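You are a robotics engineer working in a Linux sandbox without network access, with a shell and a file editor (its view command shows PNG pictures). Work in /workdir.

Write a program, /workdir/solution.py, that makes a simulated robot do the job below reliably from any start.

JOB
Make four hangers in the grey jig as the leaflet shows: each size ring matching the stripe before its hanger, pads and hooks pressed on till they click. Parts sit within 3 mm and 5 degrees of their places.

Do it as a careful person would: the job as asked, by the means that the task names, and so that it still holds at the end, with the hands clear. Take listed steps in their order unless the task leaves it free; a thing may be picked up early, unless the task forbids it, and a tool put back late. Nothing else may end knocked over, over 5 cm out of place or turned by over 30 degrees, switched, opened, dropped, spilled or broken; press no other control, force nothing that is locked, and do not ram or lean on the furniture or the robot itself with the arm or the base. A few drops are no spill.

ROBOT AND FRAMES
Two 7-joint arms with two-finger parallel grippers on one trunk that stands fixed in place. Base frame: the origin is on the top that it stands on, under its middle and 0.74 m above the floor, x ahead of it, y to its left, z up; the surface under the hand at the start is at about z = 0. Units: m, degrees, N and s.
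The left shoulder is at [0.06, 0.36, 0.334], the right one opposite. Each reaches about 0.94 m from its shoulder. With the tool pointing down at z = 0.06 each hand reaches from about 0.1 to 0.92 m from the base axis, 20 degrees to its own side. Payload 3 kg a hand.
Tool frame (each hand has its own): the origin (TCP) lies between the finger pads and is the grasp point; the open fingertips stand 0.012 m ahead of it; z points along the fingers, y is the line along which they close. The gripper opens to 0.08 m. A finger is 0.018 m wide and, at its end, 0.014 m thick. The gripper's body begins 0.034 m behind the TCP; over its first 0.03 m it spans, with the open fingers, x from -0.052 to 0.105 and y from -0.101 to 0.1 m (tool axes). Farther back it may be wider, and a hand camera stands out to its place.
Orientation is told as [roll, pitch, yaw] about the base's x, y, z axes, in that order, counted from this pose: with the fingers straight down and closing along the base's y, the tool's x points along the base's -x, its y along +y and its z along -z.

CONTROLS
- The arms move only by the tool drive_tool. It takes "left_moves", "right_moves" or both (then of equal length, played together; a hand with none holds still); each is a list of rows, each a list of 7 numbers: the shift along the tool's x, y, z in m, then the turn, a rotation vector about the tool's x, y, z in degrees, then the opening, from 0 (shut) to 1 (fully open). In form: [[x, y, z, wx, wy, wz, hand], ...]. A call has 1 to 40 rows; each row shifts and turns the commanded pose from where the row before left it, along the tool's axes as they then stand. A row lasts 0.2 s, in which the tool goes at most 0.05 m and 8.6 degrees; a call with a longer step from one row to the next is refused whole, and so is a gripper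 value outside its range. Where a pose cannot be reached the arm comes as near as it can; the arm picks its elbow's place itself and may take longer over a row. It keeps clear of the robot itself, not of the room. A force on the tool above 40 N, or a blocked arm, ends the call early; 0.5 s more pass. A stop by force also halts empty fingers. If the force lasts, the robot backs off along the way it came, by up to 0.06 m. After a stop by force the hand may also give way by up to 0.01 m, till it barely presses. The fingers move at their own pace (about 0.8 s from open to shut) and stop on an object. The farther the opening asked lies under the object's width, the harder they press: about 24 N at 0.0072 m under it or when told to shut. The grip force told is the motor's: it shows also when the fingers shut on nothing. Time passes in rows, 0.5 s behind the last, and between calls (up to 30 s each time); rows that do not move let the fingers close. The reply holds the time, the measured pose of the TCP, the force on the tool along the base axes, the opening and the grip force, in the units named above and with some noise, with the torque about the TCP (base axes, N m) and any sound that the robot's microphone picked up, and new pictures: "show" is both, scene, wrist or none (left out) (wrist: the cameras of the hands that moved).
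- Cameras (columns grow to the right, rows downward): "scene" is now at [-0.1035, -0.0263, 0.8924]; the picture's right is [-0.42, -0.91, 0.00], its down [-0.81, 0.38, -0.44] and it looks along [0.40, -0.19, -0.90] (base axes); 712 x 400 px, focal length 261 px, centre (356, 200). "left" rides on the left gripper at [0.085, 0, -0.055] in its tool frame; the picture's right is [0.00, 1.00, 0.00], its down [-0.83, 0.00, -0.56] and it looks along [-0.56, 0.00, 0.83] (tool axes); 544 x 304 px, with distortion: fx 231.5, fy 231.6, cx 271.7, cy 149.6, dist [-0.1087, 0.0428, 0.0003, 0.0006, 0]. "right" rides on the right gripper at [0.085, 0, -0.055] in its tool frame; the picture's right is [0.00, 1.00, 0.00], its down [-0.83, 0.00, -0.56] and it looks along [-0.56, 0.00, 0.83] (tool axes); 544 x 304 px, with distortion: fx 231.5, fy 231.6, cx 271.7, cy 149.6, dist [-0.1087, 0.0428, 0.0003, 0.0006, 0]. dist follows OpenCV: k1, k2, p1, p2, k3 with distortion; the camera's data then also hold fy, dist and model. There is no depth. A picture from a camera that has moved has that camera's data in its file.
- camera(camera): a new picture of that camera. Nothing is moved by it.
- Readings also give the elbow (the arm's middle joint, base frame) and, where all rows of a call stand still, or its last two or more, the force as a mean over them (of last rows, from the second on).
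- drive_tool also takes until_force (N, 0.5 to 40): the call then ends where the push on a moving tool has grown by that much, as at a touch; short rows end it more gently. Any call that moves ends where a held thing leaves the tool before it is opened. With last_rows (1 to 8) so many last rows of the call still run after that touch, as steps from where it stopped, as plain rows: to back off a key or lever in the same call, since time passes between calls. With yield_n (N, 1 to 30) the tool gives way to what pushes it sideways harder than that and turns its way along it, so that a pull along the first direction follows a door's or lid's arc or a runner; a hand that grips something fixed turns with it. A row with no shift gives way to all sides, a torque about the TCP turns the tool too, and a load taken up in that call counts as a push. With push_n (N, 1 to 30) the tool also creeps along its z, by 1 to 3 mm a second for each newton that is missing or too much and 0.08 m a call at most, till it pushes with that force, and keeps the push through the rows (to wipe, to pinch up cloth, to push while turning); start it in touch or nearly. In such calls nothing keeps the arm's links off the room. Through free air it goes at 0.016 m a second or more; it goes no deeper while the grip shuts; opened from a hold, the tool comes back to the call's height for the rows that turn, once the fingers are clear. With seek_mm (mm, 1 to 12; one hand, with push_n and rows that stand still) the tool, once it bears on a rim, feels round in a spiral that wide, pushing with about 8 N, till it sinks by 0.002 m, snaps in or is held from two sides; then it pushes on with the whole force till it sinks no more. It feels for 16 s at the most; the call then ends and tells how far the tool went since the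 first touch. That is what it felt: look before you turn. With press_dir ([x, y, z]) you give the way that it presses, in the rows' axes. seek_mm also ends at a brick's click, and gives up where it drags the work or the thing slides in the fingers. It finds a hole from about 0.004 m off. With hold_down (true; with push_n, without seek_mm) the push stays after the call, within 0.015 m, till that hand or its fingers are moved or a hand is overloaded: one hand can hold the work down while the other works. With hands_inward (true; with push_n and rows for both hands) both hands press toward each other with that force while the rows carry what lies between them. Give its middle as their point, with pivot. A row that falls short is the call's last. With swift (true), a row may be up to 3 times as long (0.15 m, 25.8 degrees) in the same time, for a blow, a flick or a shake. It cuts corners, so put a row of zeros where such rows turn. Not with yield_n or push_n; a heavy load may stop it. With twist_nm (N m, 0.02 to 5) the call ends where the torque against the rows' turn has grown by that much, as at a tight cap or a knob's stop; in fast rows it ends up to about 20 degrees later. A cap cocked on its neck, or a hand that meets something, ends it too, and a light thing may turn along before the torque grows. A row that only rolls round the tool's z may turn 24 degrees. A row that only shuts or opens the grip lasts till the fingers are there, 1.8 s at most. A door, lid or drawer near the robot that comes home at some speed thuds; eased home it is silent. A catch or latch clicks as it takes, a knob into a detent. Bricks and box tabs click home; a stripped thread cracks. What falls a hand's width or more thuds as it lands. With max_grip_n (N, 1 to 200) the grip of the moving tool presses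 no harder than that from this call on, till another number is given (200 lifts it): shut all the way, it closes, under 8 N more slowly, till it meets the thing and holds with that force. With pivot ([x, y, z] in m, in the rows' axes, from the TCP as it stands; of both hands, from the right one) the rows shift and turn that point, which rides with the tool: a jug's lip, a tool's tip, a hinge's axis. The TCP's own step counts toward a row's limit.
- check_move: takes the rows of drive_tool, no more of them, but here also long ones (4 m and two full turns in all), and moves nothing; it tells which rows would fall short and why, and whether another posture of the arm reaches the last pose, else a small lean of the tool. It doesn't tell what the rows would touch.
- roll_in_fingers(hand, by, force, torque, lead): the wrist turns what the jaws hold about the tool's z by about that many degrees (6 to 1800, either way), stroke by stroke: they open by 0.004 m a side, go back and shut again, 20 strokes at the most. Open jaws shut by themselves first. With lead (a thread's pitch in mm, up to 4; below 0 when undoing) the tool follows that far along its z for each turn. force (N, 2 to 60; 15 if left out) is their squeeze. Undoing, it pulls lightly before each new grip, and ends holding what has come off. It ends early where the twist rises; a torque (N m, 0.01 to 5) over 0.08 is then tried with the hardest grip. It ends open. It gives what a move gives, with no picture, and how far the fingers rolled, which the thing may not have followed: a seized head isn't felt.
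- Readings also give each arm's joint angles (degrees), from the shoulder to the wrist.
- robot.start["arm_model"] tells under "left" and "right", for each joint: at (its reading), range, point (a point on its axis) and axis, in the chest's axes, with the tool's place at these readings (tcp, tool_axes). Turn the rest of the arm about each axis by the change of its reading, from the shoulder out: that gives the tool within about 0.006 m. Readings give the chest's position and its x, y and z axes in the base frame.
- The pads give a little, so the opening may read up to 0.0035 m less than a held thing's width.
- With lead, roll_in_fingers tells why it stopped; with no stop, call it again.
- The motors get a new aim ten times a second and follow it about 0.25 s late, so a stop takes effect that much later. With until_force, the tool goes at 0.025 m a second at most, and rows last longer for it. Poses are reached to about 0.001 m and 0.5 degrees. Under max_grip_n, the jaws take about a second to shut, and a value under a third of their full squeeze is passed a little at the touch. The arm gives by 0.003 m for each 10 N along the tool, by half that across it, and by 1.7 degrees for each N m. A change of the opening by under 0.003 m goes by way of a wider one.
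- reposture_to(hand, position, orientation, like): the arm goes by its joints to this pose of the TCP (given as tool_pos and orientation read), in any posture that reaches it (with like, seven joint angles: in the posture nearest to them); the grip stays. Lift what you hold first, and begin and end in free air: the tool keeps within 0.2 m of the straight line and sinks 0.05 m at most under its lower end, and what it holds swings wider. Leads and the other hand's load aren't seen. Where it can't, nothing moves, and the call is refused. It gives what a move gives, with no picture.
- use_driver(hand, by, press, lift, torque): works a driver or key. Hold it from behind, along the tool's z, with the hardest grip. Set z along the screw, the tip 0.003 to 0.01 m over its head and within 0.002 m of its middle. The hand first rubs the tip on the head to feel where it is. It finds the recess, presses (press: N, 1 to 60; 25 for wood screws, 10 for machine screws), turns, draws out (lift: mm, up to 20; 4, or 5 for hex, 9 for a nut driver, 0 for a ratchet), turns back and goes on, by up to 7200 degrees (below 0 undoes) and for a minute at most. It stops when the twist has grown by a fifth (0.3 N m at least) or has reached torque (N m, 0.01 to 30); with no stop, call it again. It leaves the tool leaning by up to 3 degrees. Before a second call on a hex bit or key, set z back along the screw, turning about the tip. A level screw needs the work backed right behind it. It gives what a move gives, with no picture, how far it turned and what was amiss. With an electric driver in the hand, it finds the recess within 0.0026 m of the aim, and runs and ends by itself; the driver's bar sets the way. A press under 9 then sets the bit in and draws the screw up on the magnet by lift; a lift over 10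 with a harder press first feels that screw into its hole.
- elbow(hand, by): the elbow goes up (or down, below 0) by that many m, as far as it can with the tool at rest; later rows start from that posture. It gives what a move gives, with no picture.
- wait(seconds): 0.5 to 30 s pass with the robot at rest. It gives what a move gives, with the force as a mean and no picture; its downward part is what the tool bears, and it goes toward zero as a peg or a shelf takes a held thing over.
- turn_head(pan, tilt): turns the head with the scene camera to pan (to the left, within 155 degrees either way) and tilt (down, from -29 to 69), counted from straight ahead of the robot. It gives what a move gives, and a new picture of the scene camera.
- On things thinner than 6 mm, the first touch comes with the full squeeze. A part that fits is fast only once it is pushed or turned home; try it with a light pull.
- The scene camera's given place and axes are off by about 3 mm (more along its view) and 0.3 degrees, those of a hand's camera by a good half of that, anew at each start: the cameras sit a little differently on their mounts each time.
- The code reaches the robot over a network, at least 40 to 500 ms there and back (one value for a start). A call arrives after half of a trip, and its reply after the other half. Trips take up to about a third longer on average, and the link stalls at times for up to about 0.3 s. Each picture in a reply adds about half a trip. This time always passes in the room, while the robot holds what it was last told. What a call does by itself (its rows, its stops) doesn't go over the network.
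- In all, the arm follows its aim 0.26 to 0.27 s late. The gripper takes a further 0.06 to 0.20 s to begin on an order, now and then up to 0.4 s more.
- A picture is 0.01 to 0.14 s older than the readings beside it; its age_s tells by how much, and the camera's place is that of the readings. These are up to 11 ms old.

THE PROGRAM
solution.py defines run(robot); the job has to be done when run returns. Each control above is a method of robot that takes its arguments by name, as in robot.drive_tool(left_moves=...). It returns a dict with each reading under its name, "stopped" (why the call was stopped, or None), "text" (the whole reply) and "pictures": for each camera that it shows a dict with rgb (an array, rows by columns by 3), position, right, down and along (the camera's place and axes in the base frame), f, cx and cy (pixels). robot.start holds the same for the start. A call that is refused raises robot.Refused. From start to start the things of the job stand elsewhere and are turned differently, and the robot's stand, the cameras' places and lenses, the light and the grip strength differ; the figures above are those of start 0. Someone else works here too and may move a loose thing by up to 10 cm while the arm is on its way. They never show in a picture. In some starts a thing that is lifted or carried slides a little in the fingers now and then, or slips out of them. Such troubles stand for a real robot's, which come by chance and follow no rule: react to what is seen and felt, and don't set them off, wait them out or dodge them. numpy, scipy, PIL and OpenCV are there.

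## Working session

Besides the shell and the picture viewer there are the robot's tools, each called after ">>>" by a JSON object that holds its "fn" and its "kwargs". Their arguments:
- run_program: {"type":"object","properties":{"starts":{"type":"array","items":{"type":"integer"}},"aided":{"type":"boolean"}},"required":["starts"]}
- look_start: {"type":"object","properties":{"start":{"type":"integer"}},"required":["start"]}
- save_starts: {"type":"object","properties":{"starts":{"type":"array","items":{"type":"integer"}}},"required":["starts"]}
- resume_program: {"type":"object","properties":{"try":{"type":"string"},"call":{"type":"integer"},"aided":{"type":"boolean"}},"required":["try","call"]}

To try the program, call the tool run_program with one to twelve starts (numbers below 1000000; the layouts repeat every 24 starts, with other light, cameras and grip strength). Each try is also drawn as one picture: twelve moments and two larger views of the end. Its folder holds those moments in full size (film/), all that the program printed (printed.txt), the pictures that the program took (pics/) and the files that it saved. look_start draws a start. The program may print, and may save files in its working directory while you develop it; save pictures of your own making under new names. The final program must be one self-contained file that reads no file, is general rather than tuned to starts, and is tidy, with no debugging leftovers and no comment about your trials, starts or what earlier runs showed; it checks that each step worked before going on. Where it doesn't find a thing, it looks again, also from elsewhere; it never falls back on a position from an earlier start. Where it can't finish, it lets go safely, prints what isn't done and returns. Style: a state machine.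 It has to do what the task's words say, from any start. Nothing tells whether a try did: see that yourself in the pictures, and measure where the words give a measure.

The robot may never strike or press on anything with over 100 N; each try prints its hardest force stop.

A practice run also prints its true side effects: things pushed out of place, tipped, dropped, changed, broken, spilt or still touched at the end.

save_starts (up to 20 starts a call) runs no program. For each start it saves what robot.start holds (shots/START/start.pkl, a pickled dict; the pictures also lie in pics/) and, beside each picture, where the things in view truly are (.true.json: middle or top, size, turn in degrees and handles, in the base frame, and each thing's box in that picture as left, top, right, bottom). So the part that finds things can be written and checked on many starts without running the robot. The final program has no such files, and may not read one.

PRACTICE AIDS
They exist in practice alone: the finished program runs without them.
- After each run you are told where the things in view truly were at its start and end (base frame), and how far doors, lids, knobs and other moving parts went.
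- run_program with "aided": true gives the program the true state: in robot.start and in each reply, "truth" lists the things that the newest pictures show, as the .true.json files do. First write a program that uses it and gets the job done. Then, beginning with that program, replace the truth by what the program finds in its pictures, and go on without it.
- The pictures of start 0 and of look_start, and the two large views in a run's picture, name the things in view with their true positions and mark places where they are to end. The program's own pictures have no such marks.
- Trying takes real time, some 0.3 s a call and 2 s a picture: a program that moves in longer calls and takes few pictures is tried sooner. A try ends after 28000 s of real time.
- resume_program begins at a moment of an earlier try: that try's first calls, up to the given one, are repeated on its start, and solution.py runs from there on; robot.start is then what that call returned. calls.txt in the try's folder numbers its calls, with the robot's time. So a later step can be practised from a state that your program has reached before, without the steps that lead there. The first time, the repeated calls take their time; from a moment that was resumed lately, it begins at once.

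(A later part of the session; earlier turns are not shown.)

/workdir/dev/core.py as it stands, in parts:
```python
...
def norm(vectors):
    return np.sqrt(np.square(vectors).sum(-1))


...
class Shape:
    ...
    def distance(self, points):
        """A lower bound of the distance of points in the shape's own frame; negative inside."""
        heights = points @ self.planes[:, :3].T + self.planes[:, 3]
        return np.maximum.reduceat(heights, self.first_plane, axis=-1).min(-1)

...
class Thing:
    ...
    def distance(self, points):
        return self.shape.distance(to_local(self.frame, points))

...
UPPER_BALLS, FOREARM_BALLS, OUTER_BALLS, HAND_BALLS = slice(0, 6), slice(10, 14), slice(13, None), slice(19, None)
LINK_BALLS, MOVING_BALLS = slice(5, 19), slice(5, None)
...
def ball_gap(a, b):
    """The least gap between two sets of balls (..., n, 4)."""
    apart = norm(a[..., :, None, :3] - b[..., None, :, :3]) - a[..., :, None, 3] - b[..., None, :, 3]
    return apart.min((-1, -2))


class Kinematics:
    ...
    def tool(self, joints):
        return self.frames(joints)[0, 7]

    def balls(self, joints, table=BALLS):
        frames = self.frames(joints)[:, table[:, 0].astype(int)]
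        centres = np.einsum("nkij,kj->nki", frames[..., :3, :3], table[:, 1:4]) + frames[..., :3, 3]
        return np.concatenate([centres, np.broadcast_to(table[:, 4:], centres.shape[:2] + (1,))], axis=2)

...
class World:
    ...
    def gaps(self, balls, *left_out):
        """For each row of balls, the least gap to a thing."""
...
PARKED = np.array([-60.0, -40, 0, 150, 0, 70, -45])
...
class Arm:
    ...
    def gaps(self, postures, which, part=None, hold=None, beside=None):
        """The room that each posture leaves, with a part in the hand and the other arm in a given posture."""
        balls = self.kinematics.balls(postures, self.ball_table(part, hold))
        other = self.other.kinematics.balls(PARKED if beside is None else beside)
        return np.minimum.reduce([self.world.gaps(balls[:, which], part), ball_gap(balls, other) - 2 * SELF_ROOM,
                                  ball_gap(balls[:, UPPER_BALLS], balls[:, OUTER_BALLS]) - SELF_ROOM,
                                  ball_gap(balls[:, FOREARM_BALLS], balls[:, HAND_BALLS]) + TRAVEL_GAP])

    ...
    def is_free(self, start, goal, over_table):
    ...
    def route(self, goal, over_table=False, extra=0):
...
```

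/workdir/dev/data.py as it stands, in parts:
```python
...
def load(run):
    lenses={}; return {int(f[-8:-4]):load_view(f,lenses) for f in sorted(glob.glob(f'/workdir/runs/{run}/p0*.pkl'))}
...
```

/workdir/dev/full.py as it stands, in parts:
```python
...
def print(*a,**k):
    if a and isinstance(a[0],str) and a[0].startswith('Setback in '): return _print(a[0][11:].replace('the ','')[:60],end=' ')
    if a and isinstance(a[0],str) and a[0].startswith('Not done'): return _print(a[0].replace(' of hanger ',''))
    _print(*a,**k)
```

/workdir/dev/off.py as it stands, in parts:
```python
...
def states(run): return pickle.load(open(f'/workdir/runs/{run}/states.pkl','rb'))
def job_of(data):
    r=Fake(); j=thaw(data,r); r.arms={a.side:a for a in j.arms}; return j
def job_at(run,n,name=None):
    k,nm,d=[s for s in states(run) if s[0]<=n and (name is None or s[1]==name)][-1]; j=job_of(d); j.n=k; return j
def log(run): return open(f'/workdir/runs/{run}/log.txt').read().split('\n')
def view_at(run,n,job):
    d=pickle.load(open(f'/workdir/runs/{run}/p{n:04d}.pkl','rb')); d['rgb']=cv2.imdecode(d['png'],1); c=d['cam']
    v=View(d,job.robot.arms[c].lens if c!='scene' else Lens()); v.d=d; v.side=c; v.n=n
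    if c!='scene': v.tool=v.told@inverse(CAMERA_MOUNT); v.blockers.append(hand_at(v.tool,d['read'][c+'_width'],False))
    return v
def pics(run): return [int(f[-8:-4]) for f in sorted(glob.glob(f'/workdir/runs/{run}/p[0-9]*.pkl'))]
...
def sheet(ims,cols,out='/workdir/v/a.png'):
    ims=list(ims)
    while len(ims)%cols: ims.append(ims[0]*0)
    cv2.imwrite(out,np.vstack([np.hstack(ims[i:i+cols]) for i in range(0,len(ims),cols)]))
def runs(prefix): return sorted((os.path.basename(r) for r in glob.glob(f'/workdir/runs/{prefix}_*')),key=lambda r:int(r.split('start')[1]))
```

```bash
cd /workdir/dev && export OMP_NUM_THREADS=1 OPENBLAS_NUM_THREADS=1 && cat > b2.py <<'E'
from off import *
def met(a,q):
    B=a.kinematics.balls(q)[0]; O=a.other.kinematics.balls(PARKED)[0]; w=a.world
    return np.array([ball_gap(B[UPPER_BALLS],B[OUTER_BALLS]),ball_gap(B[FOREARM_BALLS],B[HAND_BALLS]),ball_gap(B,O),(w.mounts[0].distance(B[:,:3])-B[:,3]).min()])*1e3
if __name__=='__main__':
  for run in runs(sys.argv[1]):
    L=log(run)
    for i,l in enumerate(L):
        if 'TROUBLE' in l and 'no free path' in l and 'search' not in l and 'inspect' not in l and 'REFUSED' in L[i-1]:
            n=int(L[i-1].split()[0]); st=l.split()[2]; j=job_at(run,n-1,st); q=(j.picking if st=='pick' else j.placing).posture
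            print(run[9:],n,q.round().astype(int),j.arm.kinematics.tool(q)[:3,3].round(2),met(j.arm,q).round().astype(int))
E
python b2.py 022; python -c "
import pickle; s=pickle.load(open('../shots/0/start.pkl','rb')); print([s['arm_model'][h]['range'] for h in('left','right')])"
```

```text
5 58 [-125   59   97  171  -67   52  -51] [0.35 0.35 0.14] [ 50 136 460 228]
5 295 [ 32  73  64  75 -53  70 -88] [ 0.25 -0.34  0.1 ] [372  97  65 171]
5 311 [ 48  56  33  76 -19  59  78] [ 0.26 -0.34  0.1 ] [358  95  67 172]
5 355 [ 67  66   6  49  -6  66 -39] [ 0.34 -0.38  0.1 ] [356 135  77 107]
5 398 [  55   49   20   80    7   76 -136] [ 0.22 -0.27  0.11] [342  88  77 159]
5 594 [-121   55   92  169  -59   80 -143] [0.24 0.39 0.1 ] [ 57  89 463 231]
6 185 [  52   46   25   91   19   48 -103] [ 0.2  -0.33  0.12] [325 100  63 135]
6 203 [ 43  50  37  92   5  46 -95] [ 0.2  -0.33  0.12] [333 104  73 130]
6 515 [  48   58   34   74    1   64 -110] [ 0.21 -0.34  0.1 ] [349  91  69 176]
6 535 [  42   63   45   74  -11   64 -104] [ 0.21 -0.34  0.1 ] [355  92  77 174]
6 555 [  56   56   22   72   12   66 -116] [ 0.22 -0.34  0.1 ] [344  89  73 155]
6 573 [  68   44    3   89   42   55 -117] [ 0.22 -0.32  0.11] [315  94  71 120]
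10 108 [-99  40 116 171 -60  56 -17] [0.3  0.24 0.14] [ 58 142 420 161]
10 175 [ 52  42  24  98  12  43 -99] [ 0.21 -0.3   0.1 ] [321 103  68 125]
10 342 [ 53  44  24 100   7  24 -59] [ 0.24 -0.33  0.1 ] [322 134  68 106]
10 362 [ 67  40   8 101  30  27 105] [ 0.24 -0.32  0.1 ] [306 121  66 110]
12 512 [-55  17  98 158 -15  22 -60] [0.31 0.04 0.14] [118 133 318 128]
12 518 [-123   27  100  171  -40   29 -101] [0.34 0.37 0.1 ] [ 49 106 461 229]
12 578 [  49   81   62   43  -32   87 -107] [ 0.2  -0.38  0.12] [362  77  70 128]
12 596 [  67   77   13   29   15   90 -121] [ 0.22 -0.38  0.1 ] [343  74  68  89]
12 699 [  57   57   21   69   15   62 -108] [ 0.22 -0.37  0.1 ] [345  92  69 148]
12 715 [  49   65   41   58   -8   75 -105] [ 0.22 -0.37  0.15] [358  86  69 176]
16 62 [-102   36  109  168  -57   42  -29] [0.35 0.24 0.14] [ 68 151 480 189]
16 183 [-99  41 116 171 -61  57 -17] [0.3  0.24 0.14] [ 57 142 419 162]
16 197 [ -96   44  113  171  -63   60 -195] [0.3  0.25 0.14] [ 57 144 420 162]
16 790 [  40   68   54   69  -29   73 -104] [ 0.21 -0.34  0.12] [365  87  64 190]
16 809 [  40   81   72   58  -49   87 -108] [ 0.21 -0.35  0.12] [372  76  67 136]
16 879 [  59   53   16   65  -16   76 -186] [ 0.33 -0.31  0.15] [360 130  65 146]
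16 898 [65 52  6 65 -7 75 -9] [ 0.33 -0.31  0.15] [356 129  65 124]
19 435 [ 49  79  58  45 -59  77 -92] [ 0.32 -0.39  0.1 ] [368  90  79 134]
19 453 [ 59  69  25  47 -26  68  80] [ 0.32 -0.39  0.1 ] [362  91  68 126]
21 415 [  50   60   33   71    1   65 -110] [ 0.2  -0.35  0.1 ] [351  90  65 174]
21 430 [  52   50   26   87   16   48 -101] [ 0.21 -0.34  0.1 ] [331 100  64 146]
21 490 [-123   64   89  169  -61   84 -133] [0.24 0.39 0.1 ] [ 60  81 461 229]
22 401 [67 47  2 83 -2 50 71] [ 0.33 -0.31  0.1 ] [345  97  91 126]
22 626 [  57   49   19   77    9   65 -116] [ 0.24 -0.33  0.14] [343  89  69 153]
23 61 [-102   37  109  168  -58   42  -29] [0.35 0.24 0.14] [ 67 151 480 189]
23 129 [-99  40 116 171 -60  56 -17] [0.3  0.24 0.14] [ 57 142 420 162]
23 143 [ -97   43  114  171  -63   59 -196] [0.3  0.25 0.14] [ 57 144 420 162]
23 213 [ 59  66  24  52 -24  66 -72] [ 0.31 -0.39  0.1 ] [363 111  64 129]
23 548 [ 54   5  12 145  -2  30 -22] [ 0.25 -0.06  0.14] [241 146 185  57]
[[[-164.0, 164.0], [-99.0, 99.0], [-164.0, 164.0], [6.0, 174.0], [-164.0, 164.0], [-33.0, 179.0], [-209.0, 119.0]], [[-164.0, 164.0], [-99.0, 99.0], [-164.0, 164.0], [6.0, 174.0], [-164.0, 164.0], [-33.0, 179.0], [-209.0, 119.0]]]
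```

```bash
cd /workdir/dev && export OMP_NUM_THREADS=1 OPENBLAS_NUM_THREADS=1 && grep "^666 " ../runs/022_start23/log.txt | cut -c190-; cat > b3.py <<'E'
from b2 import *
run='022_start23'; j=job_at(run,666); a=j.arms[0]; w=j.world
q=np.array(eval(next(l for l in log(run) if l.startswith('666 ')).split('  ')[-1]),float)
for qq in list(np.linspace([11, -48, 16, 128, -32, 111, -50],PARKED,7))+[q]:
    B=a.kinematics.balls(qq)[0]; d=w.room[-1].distance(B[:,:3])-B[:,3]; print(qq.round(),a.kinematics.tool(qq)[:3,3],round(d.min(),3),d.argmin(),B[d.argmin()])
# accepted postures: least gaps
A=[]
for run in runs('022'):
    if not os.path.exists(f'../runs/{run}/states.pkl'): continue
    for l in log(run):
        if ' repos ' in l and 'stopped' not in l:
            q=np.array(eval(l[l.rindex('['):]),float); A.append(np.r_[met(j.robot.arms['left' if l.split()[2]=='l' else 'right'],q),q])
A=np.array(A); print(len(A)); print(np.percentile(A[:,:4],[0,.2,1,2,5],axis=0).round())
print(A[np.argsort(A[:,0])[:6]].round())
E
python b3.py; ls ../runs/022_start23/film
```

```text
 stop); th  [-26, -44, 8, 139, -15, 90, -48]
[ 11. -48.  16. 128. -32. 111. -50.] [0.299 0.339 0.583] 0.181 21 [0.253 0.351 0.687 0.023]
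[ -1. -47.  13. 132. -27. 104. -49.] [0.323 0.388 0.542] 0.126 39 [0.36  0.407 0.56  0.022]
[-13. -45.  11. 135. -21.  97. -48.] [0.333 0.442 0.502] 0.053 33 [0.399 0.472 0.571 0.03 ]
[-24. -44.   8. 139. -16.  90. -48.] [0.328 0.498 0.464] -0.025 33 [0.382 0.55  0.531 0.03 ]
[-36. -43.   5. 143. -11.  84. -47.] [0.309 0.554 0.429] -0.018 19 [0.353 0.598 0.563 0.03 ]
[-48. -41.   3. 146.  -5.  77. -46.] [0.276 0.606 0.397] 0.009 16 [0.302 0.592 0.633 0.054]
[-60. -40.   0. 150.   0.  70. -45.] [0.228 0.652 0.368] 0.073 22 [0.265 0.662 0.434 0.026]
[-26. -44.   8. 139. -15.  90. -48.] [0.328 0.503 0.464] -0.031 33 [0.379 0.556 0.53  0.03 ]
3018
[[ 34.  40.  48. -13.]
 [ 37.  62.  60.  14.]
 [ 45.  78.  66.  20.]
 [ 51.  83.  72.  27.]
 [ 65.  90.  94.  55.]]
[[  34.  109.  407.  204.    4.  -70.   16.  170.   10.   90.  -18.]
 [  34.  121.  436.  236.  -57.    3.   54.  161.  111.   -4.  -18.]
 [  36.  110.  409.  204.    4.  -70.   16.  170.    9.   89.  -18.]
 [  36.   88.  343.  124.  -25.  -84.    2.  164.    2.  108.  -17.]
 [  36.  125.  437.  210.   23.   35.  -82.  159. -115.    2. -110.]
 [  36.  147.  442.  205.  -11.  -28.  -70.  169.  -42.   49.   22.]]
00_0s.png
01_51s.png
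02_101s.png
03_150s.png
04_238s.png
05_385s.png
06_604s.png
07_792s.png
08_976s.png
09_1147s.png
10_1415s.png
11_1711s.png
```

View /workdir/runs/022_start23/film.png

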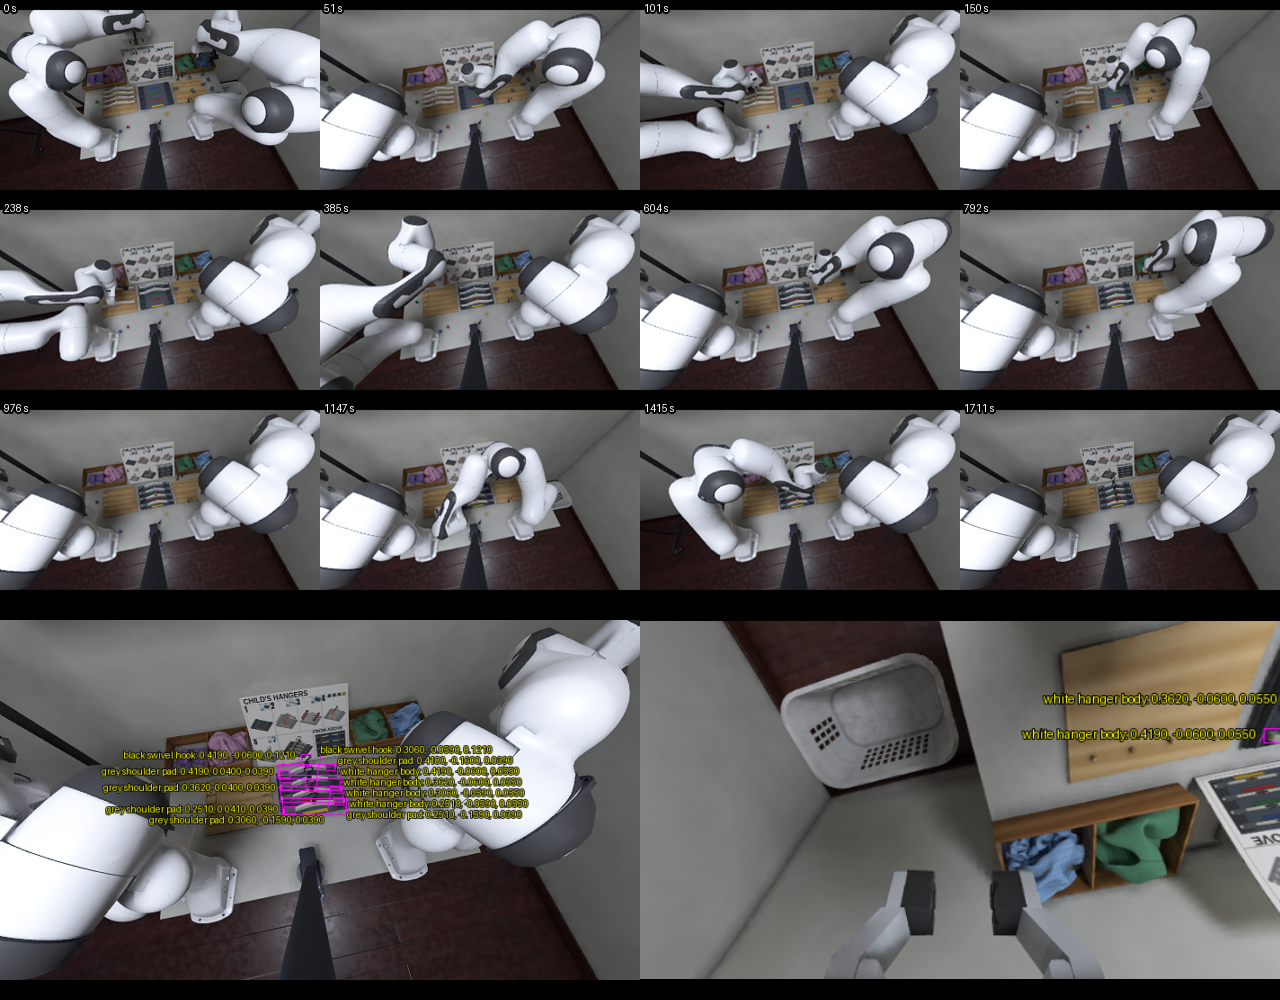

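```bash
cd /workdir/dev && grep -E "^ *66[1345]\b" ../runs/022_start23/calls.txt | cut -c1-420
```

```text
661 1372.4 s camera
663 1375.4 s camera
664 1390.0 s reposture_to
665 1393.0 s reposture_to
```

```bash
cd /workdir/dev && export OMP_NUM_THREADS=1 OPENBLAS_NUM_THREADS=1 && sed -n '/^644 /,/^655 /p' ../runs/022_start23/log.txt | cut -c1-140; cat > b3.py <<'E'
from b2 import *
run='022_start23'; j=job_at(run,666); a=j.arms[0]; w=j.world; a.other.joints=PARKED.copy()
a.joints=np.array([55,3,29,150,-3,28,-160.]); print(a.route(PARKED),a.route(PARKED,extra=120)); print(met(a,a.joints))
q=np.array([81,-57,32,106,-62,151,-55.]); print(a.is_free(q,PARKED,False), a.gaps(q,MOVING_BALLS), a.gaps(np.linspace(q,PARKED,12),MOVING_BALLS))
E
python b3.py
```

```text
644 reposture_to REFUSED it found no way there; nothing moved
645 repos l  1293.2 [0.1685, -0.0731, 0.1386] [-0.1, -0.4, 91.3] [0.4, -0.6, 0.1] 0.0385   [33, 5, 42, 147, -8, 29, -187]
646 reposture_to REFUSED it found no way there; nothing moved
647 repos l  1294.8 [0.1291, -0.0752, 0.1371] [0.0, -0.4, 90.8] [-0.8, 0.3, 0.2] 0.0385   [35, 5, 45, 148, -7, 29, -183]
648 reposture_to REFUSED it found no way there; nothing moved
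649 repos l  1296.3 [0.1101, -0.0749, 0.1364] [0.1, -0.4, 90.4] [0.2, 1.3, 0.4] 0.0385   [36, 4, 46, 149, -7, 28, -181]
650 reposture_to REFUSED it found no way there; nothing moved
651 reposture_to REFUSED it found no way there; nothing moved
652 repos l  1298.5 [0.1063, -0.0716, 0.1338] [-0.2, -0.3, 105.1] [-0.4, 0.1, 0.7] 0.0385   [55, 3, 29, 150, -4, 28, -168]
653 reposture_to REFUSED it found no way there; nothing moved
654 repos l  1300.2 [0.104, -0.0699, 0.1347] [-0.3, -0.3, 112.5] [-0.9, 0.4, 0.1] 0.0385   [55, 3, 29, 150, -3, 28, -161]
655 reposture_to REFUSED it found no way there; nothing moved
None [array([ -11.547,  -93.718,    4.987,  116.462,  -14.401,   95.763, -113.943]), array([-60., -40.,   0., 150.,   0.,  70., -45.])]
[203.918 112.254 118.58   18.012]
False [0.04] [ 0.04   0.039  0.044  0.049  0.05   0.05   0.043  0.03  -0.004 -0.026  0.004  0.05 ]
```

```bash
cd /workdir/dev && export OMP_NUM_THREADS=1 OPENBLAS_NUM_THREADS=1 && rm -rf ../runs/022_start0 ../runs/022_start7 && cat > b4.py <<'E'
from b2 import *
D=[];Bd=[]
for run in runs('022'):
    S=states(run); L={int(l.split()[0]):l for l in log(run) if l[:1].isdigit()}; Q=lambda l:np.array(eval(l[l.rindex('['):]),float)
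    for n,name,d in S:
        if name in('pick','carry'):
            j=job_of(d); a=j.arm; g=(j.picking if name=='pick' else j.placing).posture; P=a.kinematics.tool(g)[:3,3]
            for k in range(n+1,n+16):
                l=L.get(k,'')
                if ' repos ' in l and ' drive ' in L.get(k+1,'') and norm(a.kinematics.tool(Q(l))[:3,3]-P)<.015:
                    D.append(np.r_[norm(a.kinematics.balls(Q(l))-a.kinematics.balls(g)).max()*1e3,g,Q(l)-g,met(a,g)]); break
    for k,l in L.items():
        if ' repos ' in l and 'REFUSED' in L.get(k+1,'') and 'REFUSED' in L.get(k-1,'') and 'REFUSED' in L.get(k-3,'')and 'REFUSED' in L.get(k-5,'') and Q(l)[3]<110: 
            a=j.arms[0]; B=a.kinematics.balls(Q(l))[0]; O=a.other.kinematics.balls(PARKED)[0]; G=norm(B[:,None,:3]-O[:,:3])-B[:,None,3]-O[:,3]; Bd.append((round(G.min()*1e3),*map(int,np.unravel_index(G.argmin(),G.shape))))
D=np.array(D); print(len(D),np.percentile(D[:,0],[50,90,97])); print(D[np.argsort(-D[:,0])[:14]].round().astype(int)); print(sorted(Bd))
E
python b4.py
```

```text
242 [ 6.26  12.539 25.118]
[[ 219  -99   40  116  171  -60   56  -17  126  -39 -136  -17  -91  -83   89   58  142  420  161]
 [ 127   70   12  -67  161 -161  -28  -26 -131    4  141   -1  316   -2   64   40   82  359  195]
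 [  88   36    0  -70  159  149    3   27  -78    0   77    0    0    0   -1   40  133  448  217]
 [  42   10   -1  -41  164   -2   16   10  -35    1   35    0    2    0   -1  110  115  434  205]
 [  32  -68    2   39  163 -135  -12   80   27   -1  -29    1    6   -1   -8   49  115  455  247]
 [  31   24    2  -38  155 -154  -30   52  -26   -1   25    0   -1    1    1   77   85  438  210]
 [  28   23    1  -38  155 -154  -30   52  -23    0   24    0   -1    0    2   77   85  438  210]
 [  25   43    1  -35  153 -151  -27   72  -21    0   21    0   -1    1    1  109   94  399  193]
 [  24   34    1  -26  153 -151  -27 -108  -20    0   19    1   -1    1    0  114   94  400  197]
 [  23  -62    1   -8  165    0   66    0   19   -1  -19    0    0    0    0  107  127  463  241]
 [  21  -58    0    9  164    0   16  -49   18    0  -17    0    0    1    0  154  142  452  236]
 [  21    1   -1  -17  152    0   29  -21  -17    0   18    0    0   -1    0  207  112  433  204]
 [  20   40    1  -11  151    0   28  -60  -16    0   17    0   -1    0    1  204  133  372  220]
 [  20   43    1  -36  153 -151  -27   71  -16    0   16    1    0    0    1  108   94  399  194]]
[(61, 22, 1), (64, 22, 1), (71, 22, 1), (78, 24, 1), (79, 22, 1), (79, 34, 1), (85, 21, 1), (87, 22, 1), (91, 21, 1), (91, 34, 1), (95, 24, 1), (97, 22, 1), (103, 17, 1), (104, 21, 1), (105, 22, 1), (111, 22, 1), (112, 22, 1), (117, 22, 1), (117, 24, 1), (123, 22, 1), (123, 22, 1), (124, 22, 1), (130, 15, 1), (139, 22, 1)]
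```

```bash
cd /workdir/dev && export OMP_NUM_THREADS=1 OPENBLAS_NUM_THREADS=1 && cat > lg.py <<'E'
import sys,re
run,a,b=sys.argv[1],int(sys.argv[2]),int(sys.argv[3]); mode=sys.argv[4] if len(sys.argv)>4 else 'all'; n=0
for l in open(f'/workdir/runs/{run}/log.txt'):
    if l[0].isdigit(): n=int(l.split()[0])
    if not a<=n<=b or 'camer' in l or 'REFUSED' in l or l.startswith(('# choose','# pick >','# carry >','# recover','# set_down','# insert >')): continue
    if mode=='#' and (l[0]!='#' or 'check_hold' in l): continue
    if mode=='d' and ' repos ' in l: continue
    l=re.sub(r'cpu[\d.]+ |\{.until_force.: \d\}|the force on the tool |stopped in row |\(\w+ hand\): ','',l.strip()); l=re.sub(r' +',' ',l).replace(', ',',')
    print((f'{n}' if l[0]=='#' else '')+l[:150])
E
python lg.py 022_start2 58 61; python lg.py 022_start2 62 372 '#'; python - <<'E'
from off import *
run='022_start2'; j=job_at(run,400); P=pics(run); ims=[]
for n in(66,100,146,210,243,369):
    k=min(P,key=lambda k:abs(k-n)); v=view_at(run,k,j); im=cv2.resize(v.rgb[:,:,::-1].astype(np.uint8),(430,240)).copy(); cv2.putText(im,str(k),(2,12),0,.5,(0,255,255)); ims.append(im)
sheet(ims,3)
E
```

```text
59 drive l 84.7 [0.3459,0.146,0.0645] [0.0,0.2,-90.0] [0.6,0.5,0.0] 0.0204
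60 drive l 86.1 [0.3459,0.1461,0.0645] [0.0,0.2,-90.0] [0.3,0.0,0.0] 0.0114
61 drive l 87.8 [0.3451,0.1454,0.1421] [0.2,0.1,-90.0] [-0.1,0.1,0.4] 0.0002
61# TROUBLE check_hold the body slipped out of the fingers body[0.345 0.146 0.051] yaw-90 tilt0 c0.49 TRUE d[ 0.7 -0.6 0. ] yaw-90 tilt0
61# TROUBLE carry the body slipped out of the fingers body[0.345 0.146 0.051] yaw-90 tilt0 c0.49 TRUE d[ 0.7 -0.6 0. ] yaw-90 tilt0
70# TROUBLE inspect no body is to be seen where it was body[0.345 0.145 0.051] yaw-90 tilt0 c0.49 TRUE d[23.9 0.1 -5. ] yaw-90 tilt38
74# inspect > plan body[0.301 0.145 0.051] yaw-90 tilt0 c0.36 TRUE d[ 0.7 -0.3 0. ] yaw-90 tilt0
74# plan > pick body[0.301 0.145 0.051] yaw-90 tilt0 c0.36 left w12 open28 roughFalse lean[0,0] -> body of hanger 1 [ 0.419 -0.159 0.012]
96# release > choose body[ 0.419 -0.159 0.055] yaw-90 tilt0 c0.36 TRUE d[ 0.1 -0.9 -0. ] yaw-90 tilt0
100# inspect > plan body[0.434 0.145 0.051] yaw-90 tilt0 c0.48 TRUE d[ 0.1 -0.5 0. ] yaw-90 tilt0
100# plan > pick body[0.434 0.145 0.051] yaw-90 tilt0 c0.48 left w12 open28 roughFalse lean[0,0] -> body of hanger 2 [ 0.363 -0.159 0.012]
104# TROUBLE pick the left hand met something body[0.434 0.145 0.051] yaw-90 tilt0 c0.48 TRUE d[ 0.1 -0.5 0. ] yaw-90 tilt0
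109# inspect > plan body[0.434 0.146 0.051] yaw-90 tilt0 c0.47 TRUE d[ 0.2 -0.6 0. ] yaw-90 tilt0
109# plan > pick body[0.434 0.146 0.051] yaw-90 tilt0 c0.47 left w8 open24 roughFalse lean[0,0] -> body of hanger 2 [ 0.363 -0.159 0.012]
128# release > choose body[ 0.363 -0.159 0.055] yaw-90 tilt0 c0.47 TRUE d[ 0.1 0.2 -0. ] yaw-90 tilt0
134# inspect > plan body[0.397 0.146 0.054] yaw-90 tilt11 c0.40 TRUE d[ 1. -0.7 -3.3] yaw-90 tilt11
134# plan > pick body[0.397 0.146 0.054] yaw-90 tilt11 c0.40 left w8 open24 roughFalse lean[12,1] -> body of hanger 3 [ 0.307 -0.159 0.012]
147# TROUBLE carry the left hand met something body[0.402 0.146 0.13 ] yaw-90 tilt11 c0.40 TRUE d[ 0.9 -1. -3.3] yaw-89 tilt11
159# release > choose body[0.401 0.146 0.051] yaw-90 tilt0 c0.40 TRUE d[ 17.4 -2.1 -23. ] yaw-92 tilt85
167# TROUBLE inspect no body is to be seen where it was body[0.369 0.145 0.05 ] yaw90 tilt38 c0.43 TRUE d[ 49. -1.4 -21.6] yaw-92 tilt85
206# search > choose body[0.369 0.145 0.05 ] yaw90 tilt38 c0.43 missing []
214# inspect > plan body[0.417 0.145 0.032] yaw88 tilt85 c0.51 TRUE d[ 1.2 -0.4 -2.4] yaw-92 tilt85
214# plan > pick body[0.417 0.145 0.032] yaw88 tilt85 c0.51 right w8 open24 roughFalse lean[9,0] -> STAGE [ 0.01 -0.659 0.006]
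239# release > choose body[ 0.041 -0.69 0.006] yaw45 tilt90 c0.51 TRUE d[-0.7 -0.2 0. ] yaw-135 tilt90
245# inspect > plan body[ 0.039 -0.689 0.006] yaw45 tilt90 c0.66 TRUE d[ 0.6 -0.7 -0. ] yaw-135 tilt90
245# plan > pick body[ 0.039 -0.689 0.006] yaw45 tilt90 c0.66 right w8 open24 roughFalse lean[52,38] -> STAGE [ 0.04 -0.689 -0. ]
266# release > choose body[ 0.041 -0.69 0.043] yaw90 tilt0 c0.66 TRUE d[ 0.4 -4.4 -6. ] yaw-90 tilt4
274# TROUBLE inspect no body is to be seen where it was body[ 0.041 -0.69 0.043] yaw90 tilt0 c0.66 TRUE d[ 0.4 -4.4 -6. ] yaw-90 tilt4
285# TROUBLE inspect no body is to be seen where it was body[0.452 0.141 0.022] yaw-92 tilt110 c0.38 TRUE d[ -0.1 6.7 -15.8] yaw-94 tilt90
324# search > choose body[0.452 0.141 0.022] yaw-92 tilt110 c0.38 missing [('body','')]
362# search > choose body[0.452 0.141 0.022] yaw-92 tilt110 c0.38 missing [('body','')]
371# inspect > plan body[0.451 0.149 0.009] yaw86 tilt89 c0.52 TRUE d[ 1.2 -0.5 -3. ] yaw-94 tilt90
371# TROUBLE plan there is no way to take the body body[0.451 0.149 0.009] yaw86 tilt89 c0.52 TRUE d[ 1.2 -0.5 -3. ] yaw-94 tilt90
```

View /workdir/v/a.png

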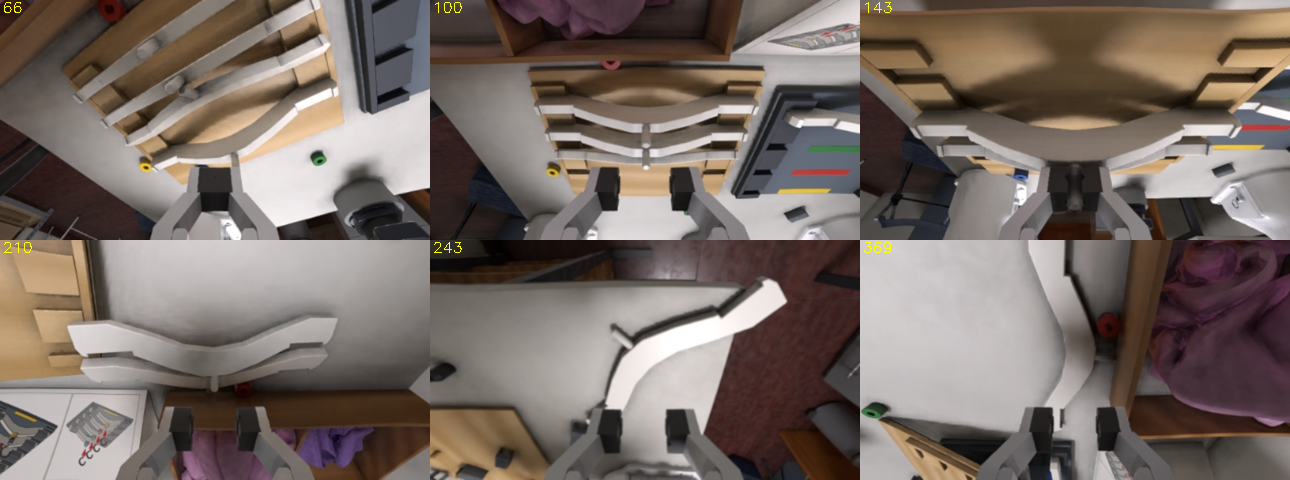

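```bash
cd /workdir/dev && export OMP_NUM_THREADS=1 OPENBLAS_NUM_THREADS=1 && python lg.py 022_start2 102 105 d;  python lg.py 022_start2 138 159 d; python - <<'E'
from off import *
run='022_start2'; j=job_at(run,400); P=pics(run); ims=[]
for n in(132,139,152,159,272,410):
    k=min(P,key=lambda k:abs(k-n)); v=view_at(run,k,j); im=cv2.resize(v.rgb[:,:,::-1].astype(np.uint8),(430,240)).copy(); cv2.putText(im,str(k),(2,12),0,.5,(0,255,255)); ims.append(im)
sheet(ims,3)
for k in(139,143): print([(t['name'][-4:],t['centre'],t['tilt']) for t in view_at(run,min(P,key=lambda p:abs(p-k)),j).d['truth'] if 'body' in t['name']])
E
```

```text
102 drive l 169.4 [0.434,0.1458,0.1421] [0.1,0.2,-89.9] [-0.4,0.5,0.5] 0.0283
103 check l
104 drive l 172.3 [0.4347,0.1455,0.1057] [-0.2,-0.2,-89.9] [-0.1,-0.1,1.7] 0.0283 9 changed by as much as was asked; the commanded pose now li
104# TROUBLE pick the left hand met something body[0.434 0.145 0.051] yaw-90 tilt0 c0.48 TRUE d[ 0.1 -0.5 0. ] yaw-90 tilt0
105 drive l 173.5 [0.4329,0.1456,0.1424] [0.2,0.1,-89.9] [0.0,-0.5,-0.6] 0.0283
138 drive l 239.6 [0.4114,0.1454,0.1215] [0.3,-11.9,179.8] [0.1,0.1,-0.3] 0.0241
140 drive l 242.4 [0.404,0.1453,0.0857] [-0.1,-11.9,179.9] [-0.7,0.4,-1.2] 0.0241
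141 drive l 243.9 [0.4041,0.1453,0.0859] [-0.1,-11.8,179.9] [0.3,0.0,0.0] 0.0073
142 drive l 245.7 [0.4093,0.1455,0.1615] [-0.2,-11.6,-179.5] [0.7,0.7,-4.7] 0.0073
143# check_hold > None body[0.402 0.146 0.13 ] yaw-90 tilt11 c0.40 TRUE d[ 0.9 -1. -3.3] yaw-89 tilt11
146 check l
147 drive l 251.3 [0.3062,-0.1598,0.1562] [0.2,-1.3,179.9] [0.5,0.0,-0.1] 0.0073 3 changed by as much as was asked; the commanded pose now li
147# TROUBLE carry the left hand met something body[0.402 0.146 0.13 ] yaw-90 tilt11 c0.40 TRUE d[ 0.9 -1. -3.3] yaw-89 tilt11
148 drive l 252.3 [0.3077,-0.1587,0.1605] [-0.3,-1.1,179.9] [-0.4,0.2,-1.1] 0.0073
149# check_hold > None body[ 0.307 -0.158 0.125] yaw-90 tilt1 c0.40 TRUE d[ 1.1 -0.3 0.3] yaw-90 tilt0
152 check l
153 drive l 259.9 [0.411,0.1462,0.1206] [-0.4,-12.0,179.8] [-0.2,0.0,-0.1] 0.0074
154# check_hold > None body[0.403 0.146 0.086] yaw-90 tilt10 c0.40 TRUE d[ 1.8 -0.4 -0.2] yaw-91 tilt11
155 drive l 261.9 [0.4098,0.1458,0.1135] [0.1,-12.4,179.7] [0.3,-0.4,-0.4] 0.0074 4 changed by as much as was asked; the commanded pose now li
156 drive l 263.6 [0.4083,0.1463,0.1111] [0.2,-12.8,179.8] [0.4,0.1,-0.3] 0.0074 5 changed by as much as was asked; the commanded pose now li
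157 drive l 264.8 [0.4082,0.1462,0.1111] [-0.3,-12.7,179.9] [0.2,0.7,0.4] 0.0245
158 drive l 266.4 [0.4107,0.1455,0.1612] [-0.1,-11.9,-179.6] [0.0,0.0,0.0] 0.0245
159# release > choose body[0.401 0.146 0.051] yaw-90 tilt0 c0.40 TRUE d[ 17.4 -2.1 -23. ] yaw-92 tilt85
[('body', [0.419, -0.16, 0.055], 0), ('body', [0.37, 0.145, 0.046], 38), ('body', [0.398, 0.145, 0.051], 11), ('body', [0.363, -0.159, 0.055], 0)]
[('body', [0.419, -0.16, 0.055], 0), ('body', [0.377, 0.145, 0.12], 35), ('body', [0.403, 0.145, 0.127], 11), ('body', [0.363, -0.159, 0.055], 0)]
```

View /workdir/v/a.png

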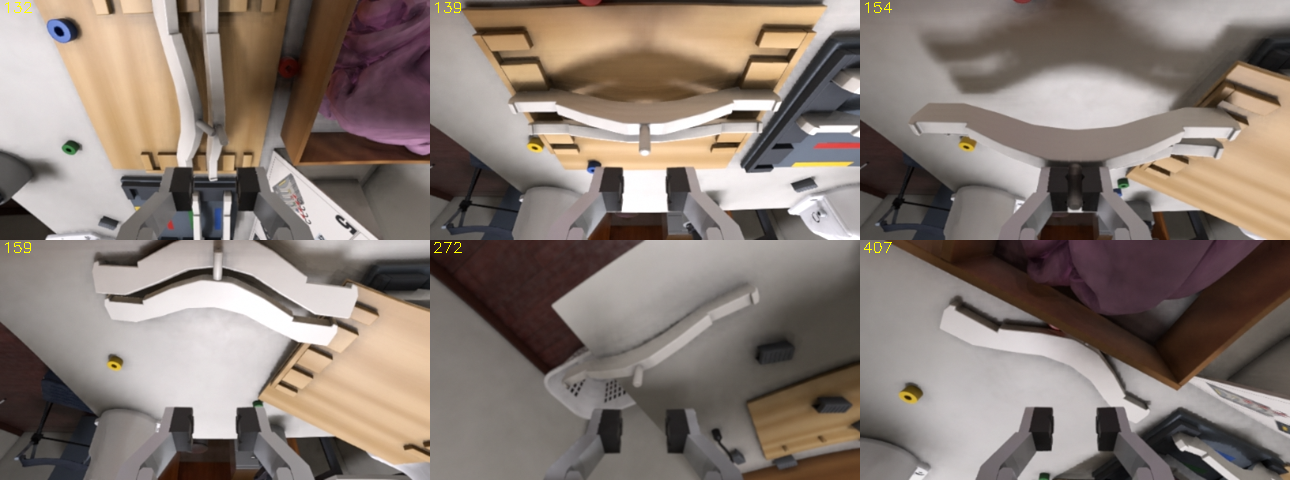

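```bash
cd /workdir/dev && export OMP_NUM_THREADS=1 OPENBLAS_NUM_THREADS=1 && python lg.py 022_start16 66 96; echo; python lg.py 022_start16 116 240 '#' | cut -c1-135; for x in "5 157" "5 249" "5 415" "12 454"; do set -- $x; echo == $x; python lg.py 022_start$1 $(($2-4)) $2 | grep -v "check\|inspect\|plan"; done
```

```text
66 repos l 111.7 [0.365,0.2552,0.1531] [0.1,0.1,-150.0] [-0.1,0.5,0.8] 0.0799 [66,-28,-57,167,-42,36,-102]
67# inspect > plan body[0.346 0.245 0.051] yaw-90 tilt0 c0.54 TRUE d[-0.2 -0.1 -0. ] yaw-90 tilt0
67# plan > pick body[0.346 0.245 0.051] yaw-90 tilt0 c0.54 right w12 open21 roughFalse lean[0,0] -> body of hanger 1 [ 0.419 -0.06 0.012]
68 repos l 118.1 [0.2882,0.2778,0.4818] [34.2,-8.7,-142.2] [-0.7,-0.1,1.1] 0.0799 [28,-78,-17,158,8,74,-120]
69 repos l 121.0 [0.2345,0.5041,0.3539] [-1.9,-21.6,-18.6] [1.2,0.0,1.0] 0.0799 [-23,-81,-28,170,-10,76,-49]
70 repos l 123.4 [0.2292,0.6524,0.3681] [0.0,0.0,14.8] [0.7,0.5,-0.5] 0.0799 [-60,-40,0,150,0,70,-46]
71 repos r 127.2 [0.484,-0.3432,0.3132] [-2.7,2.6,37.7] [0.5,0.5,0.1] 0.0798 [-2,-20,6,142,-2,58,-34]
72 repos r 130.2 [0.3455,0.2448,0.1398] [-0.3,0.1,90.1] [-0.8,0.5,-0.3] 0.0798 [53,35,13,99,-10,47,-19]
73 drive r 132.0 [0.3455,0.2448,0.1396] [-0.2,0.1,90.0] [0.3,0.3,0.2] 0.0215
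74 check r
75 drive r 135.3 [0.3465,0.2456,0.0983] [0.3,0.1,90.1] [-0.5,0.6,-0.4] 0.0215
77 drive r 138.7 [0.347,0.2443,0.063] [0.3,0.1,90.5] [-0.1,0.0,1.0] 0.0215
78 drive r 140.2 [0.3467,0.2444,0.0631] [-0.1,0.1,90.4] [-1.6,-0.6,-0.1] 0.0117
79 drive r 142.2 [0.3471,0.2449,0.1396] [0.0,-0.1,90.2] [0.6,-0.1,-1.7] 0.0116
80# check_hold > None body[0.347 0.246 0.128] yaw-90 tilt0 c0.54 TRUE d[0.2 0.4 0.2] yaw-90 tilt0
81 repos r 145.7 [0.3834,0.0929,0.1903] [-0.3,0.4,91.3] [-0.2,-0.4,-0.2] 0.0116 [44,13,10,125,-4,43,-34]
82 repos r 147.4 [0.4197,-0.0606,0.1403] [0.0,0.2,89.8] [-0.4,0.6,-0.5] 0.0116 [34,6,6,144,-2,30,-49]
83 check r
84 drive r 150.6 [0.4187,-0.0583,0.107] [-0.1,-0.1,90.2] [-0.2,0.3,0.0] 0.0064 8 changed by as much as was asked; the commanded pose now l
84# TROUBLE carry the right hand met something body[0.347 0.246 0.128] yaw-90 tilt0 c0.54 TRUE d[0.2 0.4 0.2] yaw-90 tilt0
85 drive r 152.0 [0.4182,-0.0603,0.1401] [-0.1,-0.1,90.2] [0.9,0.2,-0.4] 0.0064
86# check_hold > None body[ 0.418 -0.06 0.128] yaw-90 tilt0 c0.54 TRUE d[ 0.1 -2.1 -39.8] yaw-90 tilt1
87 repos r 155.5 [0.3329,0.0913,0.1898] [0.0,0.1,90.9] [-0.5,0.2,-0.6] 0.0064 [44,9,15,131,-3,41,-30]
88 repos r 157.6 [0.3469,0.2448,0.1397] [-0.1,0.1,90.0] [-0.2,-0.6,-0.7] 0.0064 [54,35,12,99,-10,47,-20]
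89 check r
90 drive r 160.8 [0.3453,0.2449,0.1095] [-0.1,0.1,90.0] [-0.2,0.4,-0.1] 0.0064 9 changed by as much as was asked; the commanded pose now l
90# TROUBLE carry the right hand met something body[ 0.418 -0.06 0.128] yaw-90 tilt0 c0.54 TRUE d[ 0.1 -2.1 -39.8] yaw-90 tilt1
91 drive r 162.9 [0.3461,0.2442,0.1408] [0.2,-0.2,90.5] [-0.6,0.4,-1.1] 0.0064
92# check_hold > None body[0.345 0.253 0.114] yaw-89 tilt13 c0.54 TRUE d[ 0.9 -11.3 -25.1] yaw-90 tilt1
93 repos r 165.2 [0.3463,0.2451,0.1401] [0.0,-0.2,90.2] [0.3,-0.8,-0.1] 0.0064 [54,35,13,99,-10,47,-20]
94 check r
95 drive r 168.5 [0.346,0.2454,0.1073] [0.0,-0.1,90.2] [-0.2,-0.2,0.5] 0.0064 9 changed by as much as was asked; the commanded pose now l
95# TROUBLE carry the right hand met something body[0.345 0.253 0.114] yaw-89 tilt13 c0.54 TRUE d[ 0.9 -11.3 -25.1] yaw-90 tilt1
96 drive r 169.9 [0.3458,0.2454,0.1404] [0.1,0.4,90.1] [0.3,-0.7,-0.9] 0.0064

126# inspect > plan body[0.346 0.243 0.058] yaw-90 tilt2 c0.49 TRUE d[-0.5 0.3 -3.4] yaw-90 tilt2
126# plan > pick body[0.346 0.243 0.058] yaw-90 tilt2 c0.49 left w12 open21 roughFalse lean[24,26] -> body of hanger 1 [ 0.419 -0.06 0.
146# release > choose body[ 0.419 -0.06 0.055] yaw-90 tilt0 c0.49 TRUE d[-0.2 0.1 -0. ] yaw-90 tilt0
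150# inspect > plan body[0.39 0.245 0.051] yaw-90 tilt0 c0.49 TRUE d[-0.3 -0.3 -0. ] yaw-90 tilt0
150# plan > pick body[0.39 0.245 0.051] yaw-90 tilt0 c0.49 left w12 open21 roughFalse lean[0,0] -> body of hanger 2 [ 0.363 -0.06 0.012
170# release > choose body[ 0.363 -0.06 0.055] yaw-90 tilt0 c0.49 TRUE d[-0.2 1.1 -0. ] yaw-90 tilt0
175# inspect > plan body[0.302 0.245 0.054] yaw-90 tilt0 c0.39 TRUE d[ 0. 0.3 -2.8] yaw-90 tilt0
175# plan > pick body[0.302 0.245 0.054] yaw-90 tilt0 c0.39 left w12 open28 roughFalse lean[12,12] -> body of hanger 3 [ 0.307 -0.06 0.
183# TROUBLE pick the left arm has no free path body[0.302 0.245 0.054] yaw-90 tilt0 c0.39 TRUE d[ 0. 0.3 -2.8] yaw-90 tilt0
188# inspect > plan body[0.302 0.245 0.054] yaw-90 tilt0 c0.40 TRUE d[ 0.3 -0.1 -2.9] yaw-90 tilt0
188# plan > pick body[0.302 0.245 0.054] yaw-90 tilt0 c0.40 left w12 open28 roughFalse lean[12,12] -> body of hanger 3 [ 0.307 -0.06 0.
197# TROUBLE pick the left arm has no free path body[0.302 0.245 0.054] yaw-90 tilt0 c0.40 TRUE d[ 0.3 -0.1 -2.9] yaw-90 tilt0
204# inspect > plan body[0.434 0.245 0.054] yaw-90 tilt0 c0.38 TRUE d[ 0.1 -0.4 -2.8] yaw-90 tilt0
204# plan > pick body[0.434 0.245 0.054] yaw-90 tilt0 c0.38 left w12 open28 roughFalse lean[0,0] -> body of hanger 3 [ 0.307 -0.06 0.01
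223# release > choose body[ 0.307 -0.06 0.055] yaw-90 tilt0 c0.38 TRUE d[-0.2 0.1 -0. ] yaw-90 tilt0
228# inspect > plan body[0.302 0.245 0.054] yaw-90 tilt0 c0.55 TRUE d[-0.2 -0. -2.9] yaw-90 tilt0
228# plan > pick body[0.302 0.245 0.054] yaw-90 tilt0 c0.55 left w12 open28 roughFalse lean[12,12] -> body of hanger 4 [ 0.251 -0.06 0.
234# TROUBLE pick the body is not where it was body[0.302 0.245 0.054] yaw-90 tilt0 c0.55 TRUE d[-0.2 -0. -2.9] yaw-90 tilt0
240# inspect > plan body[0.302 0.245 0.054] yaw-90 tilt0 c0.53 TRUE d[-0. -0.1 -2.9] yaw-90 tilt0
240# plan > pick body[0.302 0.245 0.054] yaw-90 tilt0 c0.53 left w12 open28 roughFalse lean[12,12] -> body of hanger 4 [ 0.251 -0.06 0.
== 5 157
153 repos l 313.9 [0.385,0.0974,0.1897] [2.1,-31.0,-46.3] [-0.2,0.1,-0.3] 0.0117 [-87,12,110,155,-102,0,76]
154 repos l 315.7 [0.3563,0.061,0.1837] [6.6,-26.7,-60.5] [1.1,0.9,0.1] 0.0117 [-79,14,109,158,-84,5,52]
155 repos l 318.3 [0.2504,0.0399,0.1398] [0.0,-12.1,-90.0] [0.3,0.7,0.1] 0.0002 [-60,19,105,165,-41,15,-6]
157 drive l 320.1 [0.2508,0.0399,0.1399] [0.0,-12.1,-89.9] [0.1,0.0,-0.1] 0.0002 1 the held thing left the tool; the commanded pose is now the measure
157# TROUBLE carry the left hand met something body[0.3 0.342 0.129] yaw-90 tilt0 c0.40 TRUE d[0.2 1. 0.1] yaw-90 tilt0
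== 5 249
245 drive r 523.4 [0.2798,-0.4748,0.1] [0.1,-12.0,37.2] [-0.2,-0.3,0.0] 0.0367
247 drive r 527.2 [0.2811,-0.4758,0.0511] [0.1,-12.0,37.2] [0.1,-0.4,-0.1] 0.0367
249 drive r 530.0 [0.28,-0.4755,0.0401] [0.1,-12.0,37.2] [-0.7,-0.1,0.0] 0.0367 {'right hand out of reach,approached as far as the arm can': "row 4 (r
249# TROUBLE pick the right hand met something pad[ 0.28 -0.475 0.008] yaw37 tilt0 c0.56 TRUE d[0.9 0.2 0.5] yaw37 tilt0
== 5 415
411 drive l 901.1 [0.1871,-0.2528,0.1094] [23.2,-22.2,-125.9] [-0.5,-0.3,-0.2] 0.0254
413 drive l 905.0 [0.1872,-0.2532,0.0567] [22.8,-22.4,-126.1] [0.8,0.6,0.7] 0.0254
415 drive l 908.5 [0.1955,-0.2574,0.034] [22.8,-22.4,-126.1] [0.5,-0.7,-0.8] 0.0254 7 changed by as much as was asked; the commanded pose now li
415# TROUBLE pick the left hand met something pad[ 0.201 -0.259 0.013] yaw-116 tilt21 c0.55 TRUE d[ 48.8 -78.5 4.3] yaw-3 tilt0
== 12 454
450 drive r 934.7 [0.215,0.3033,0.1011] [-0.1,-23.8,140.0] [0.7,0.1,-0.7] 0.0309
452 drive r 939.5 [0.2069,0.3121,0.0486] [0.2,-24.2,139.9] [0.0,0.4,-0.7] 0.0309
454 drive r 943.4 [0.198,0.3187,0.0226] [-0.1,-23.8,140.0] [-0.3,-0.6,0.8] 0.0309 8 changed by as much as was asked; the commanded pose now l
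454# TROUBLE pick the right hand met something bluering[0.196 0.32 0.006] yaw-103 tilt0 c0.53 TRUE d[ 0.3 -0.4 -0. ] yaw19 tilt0
```

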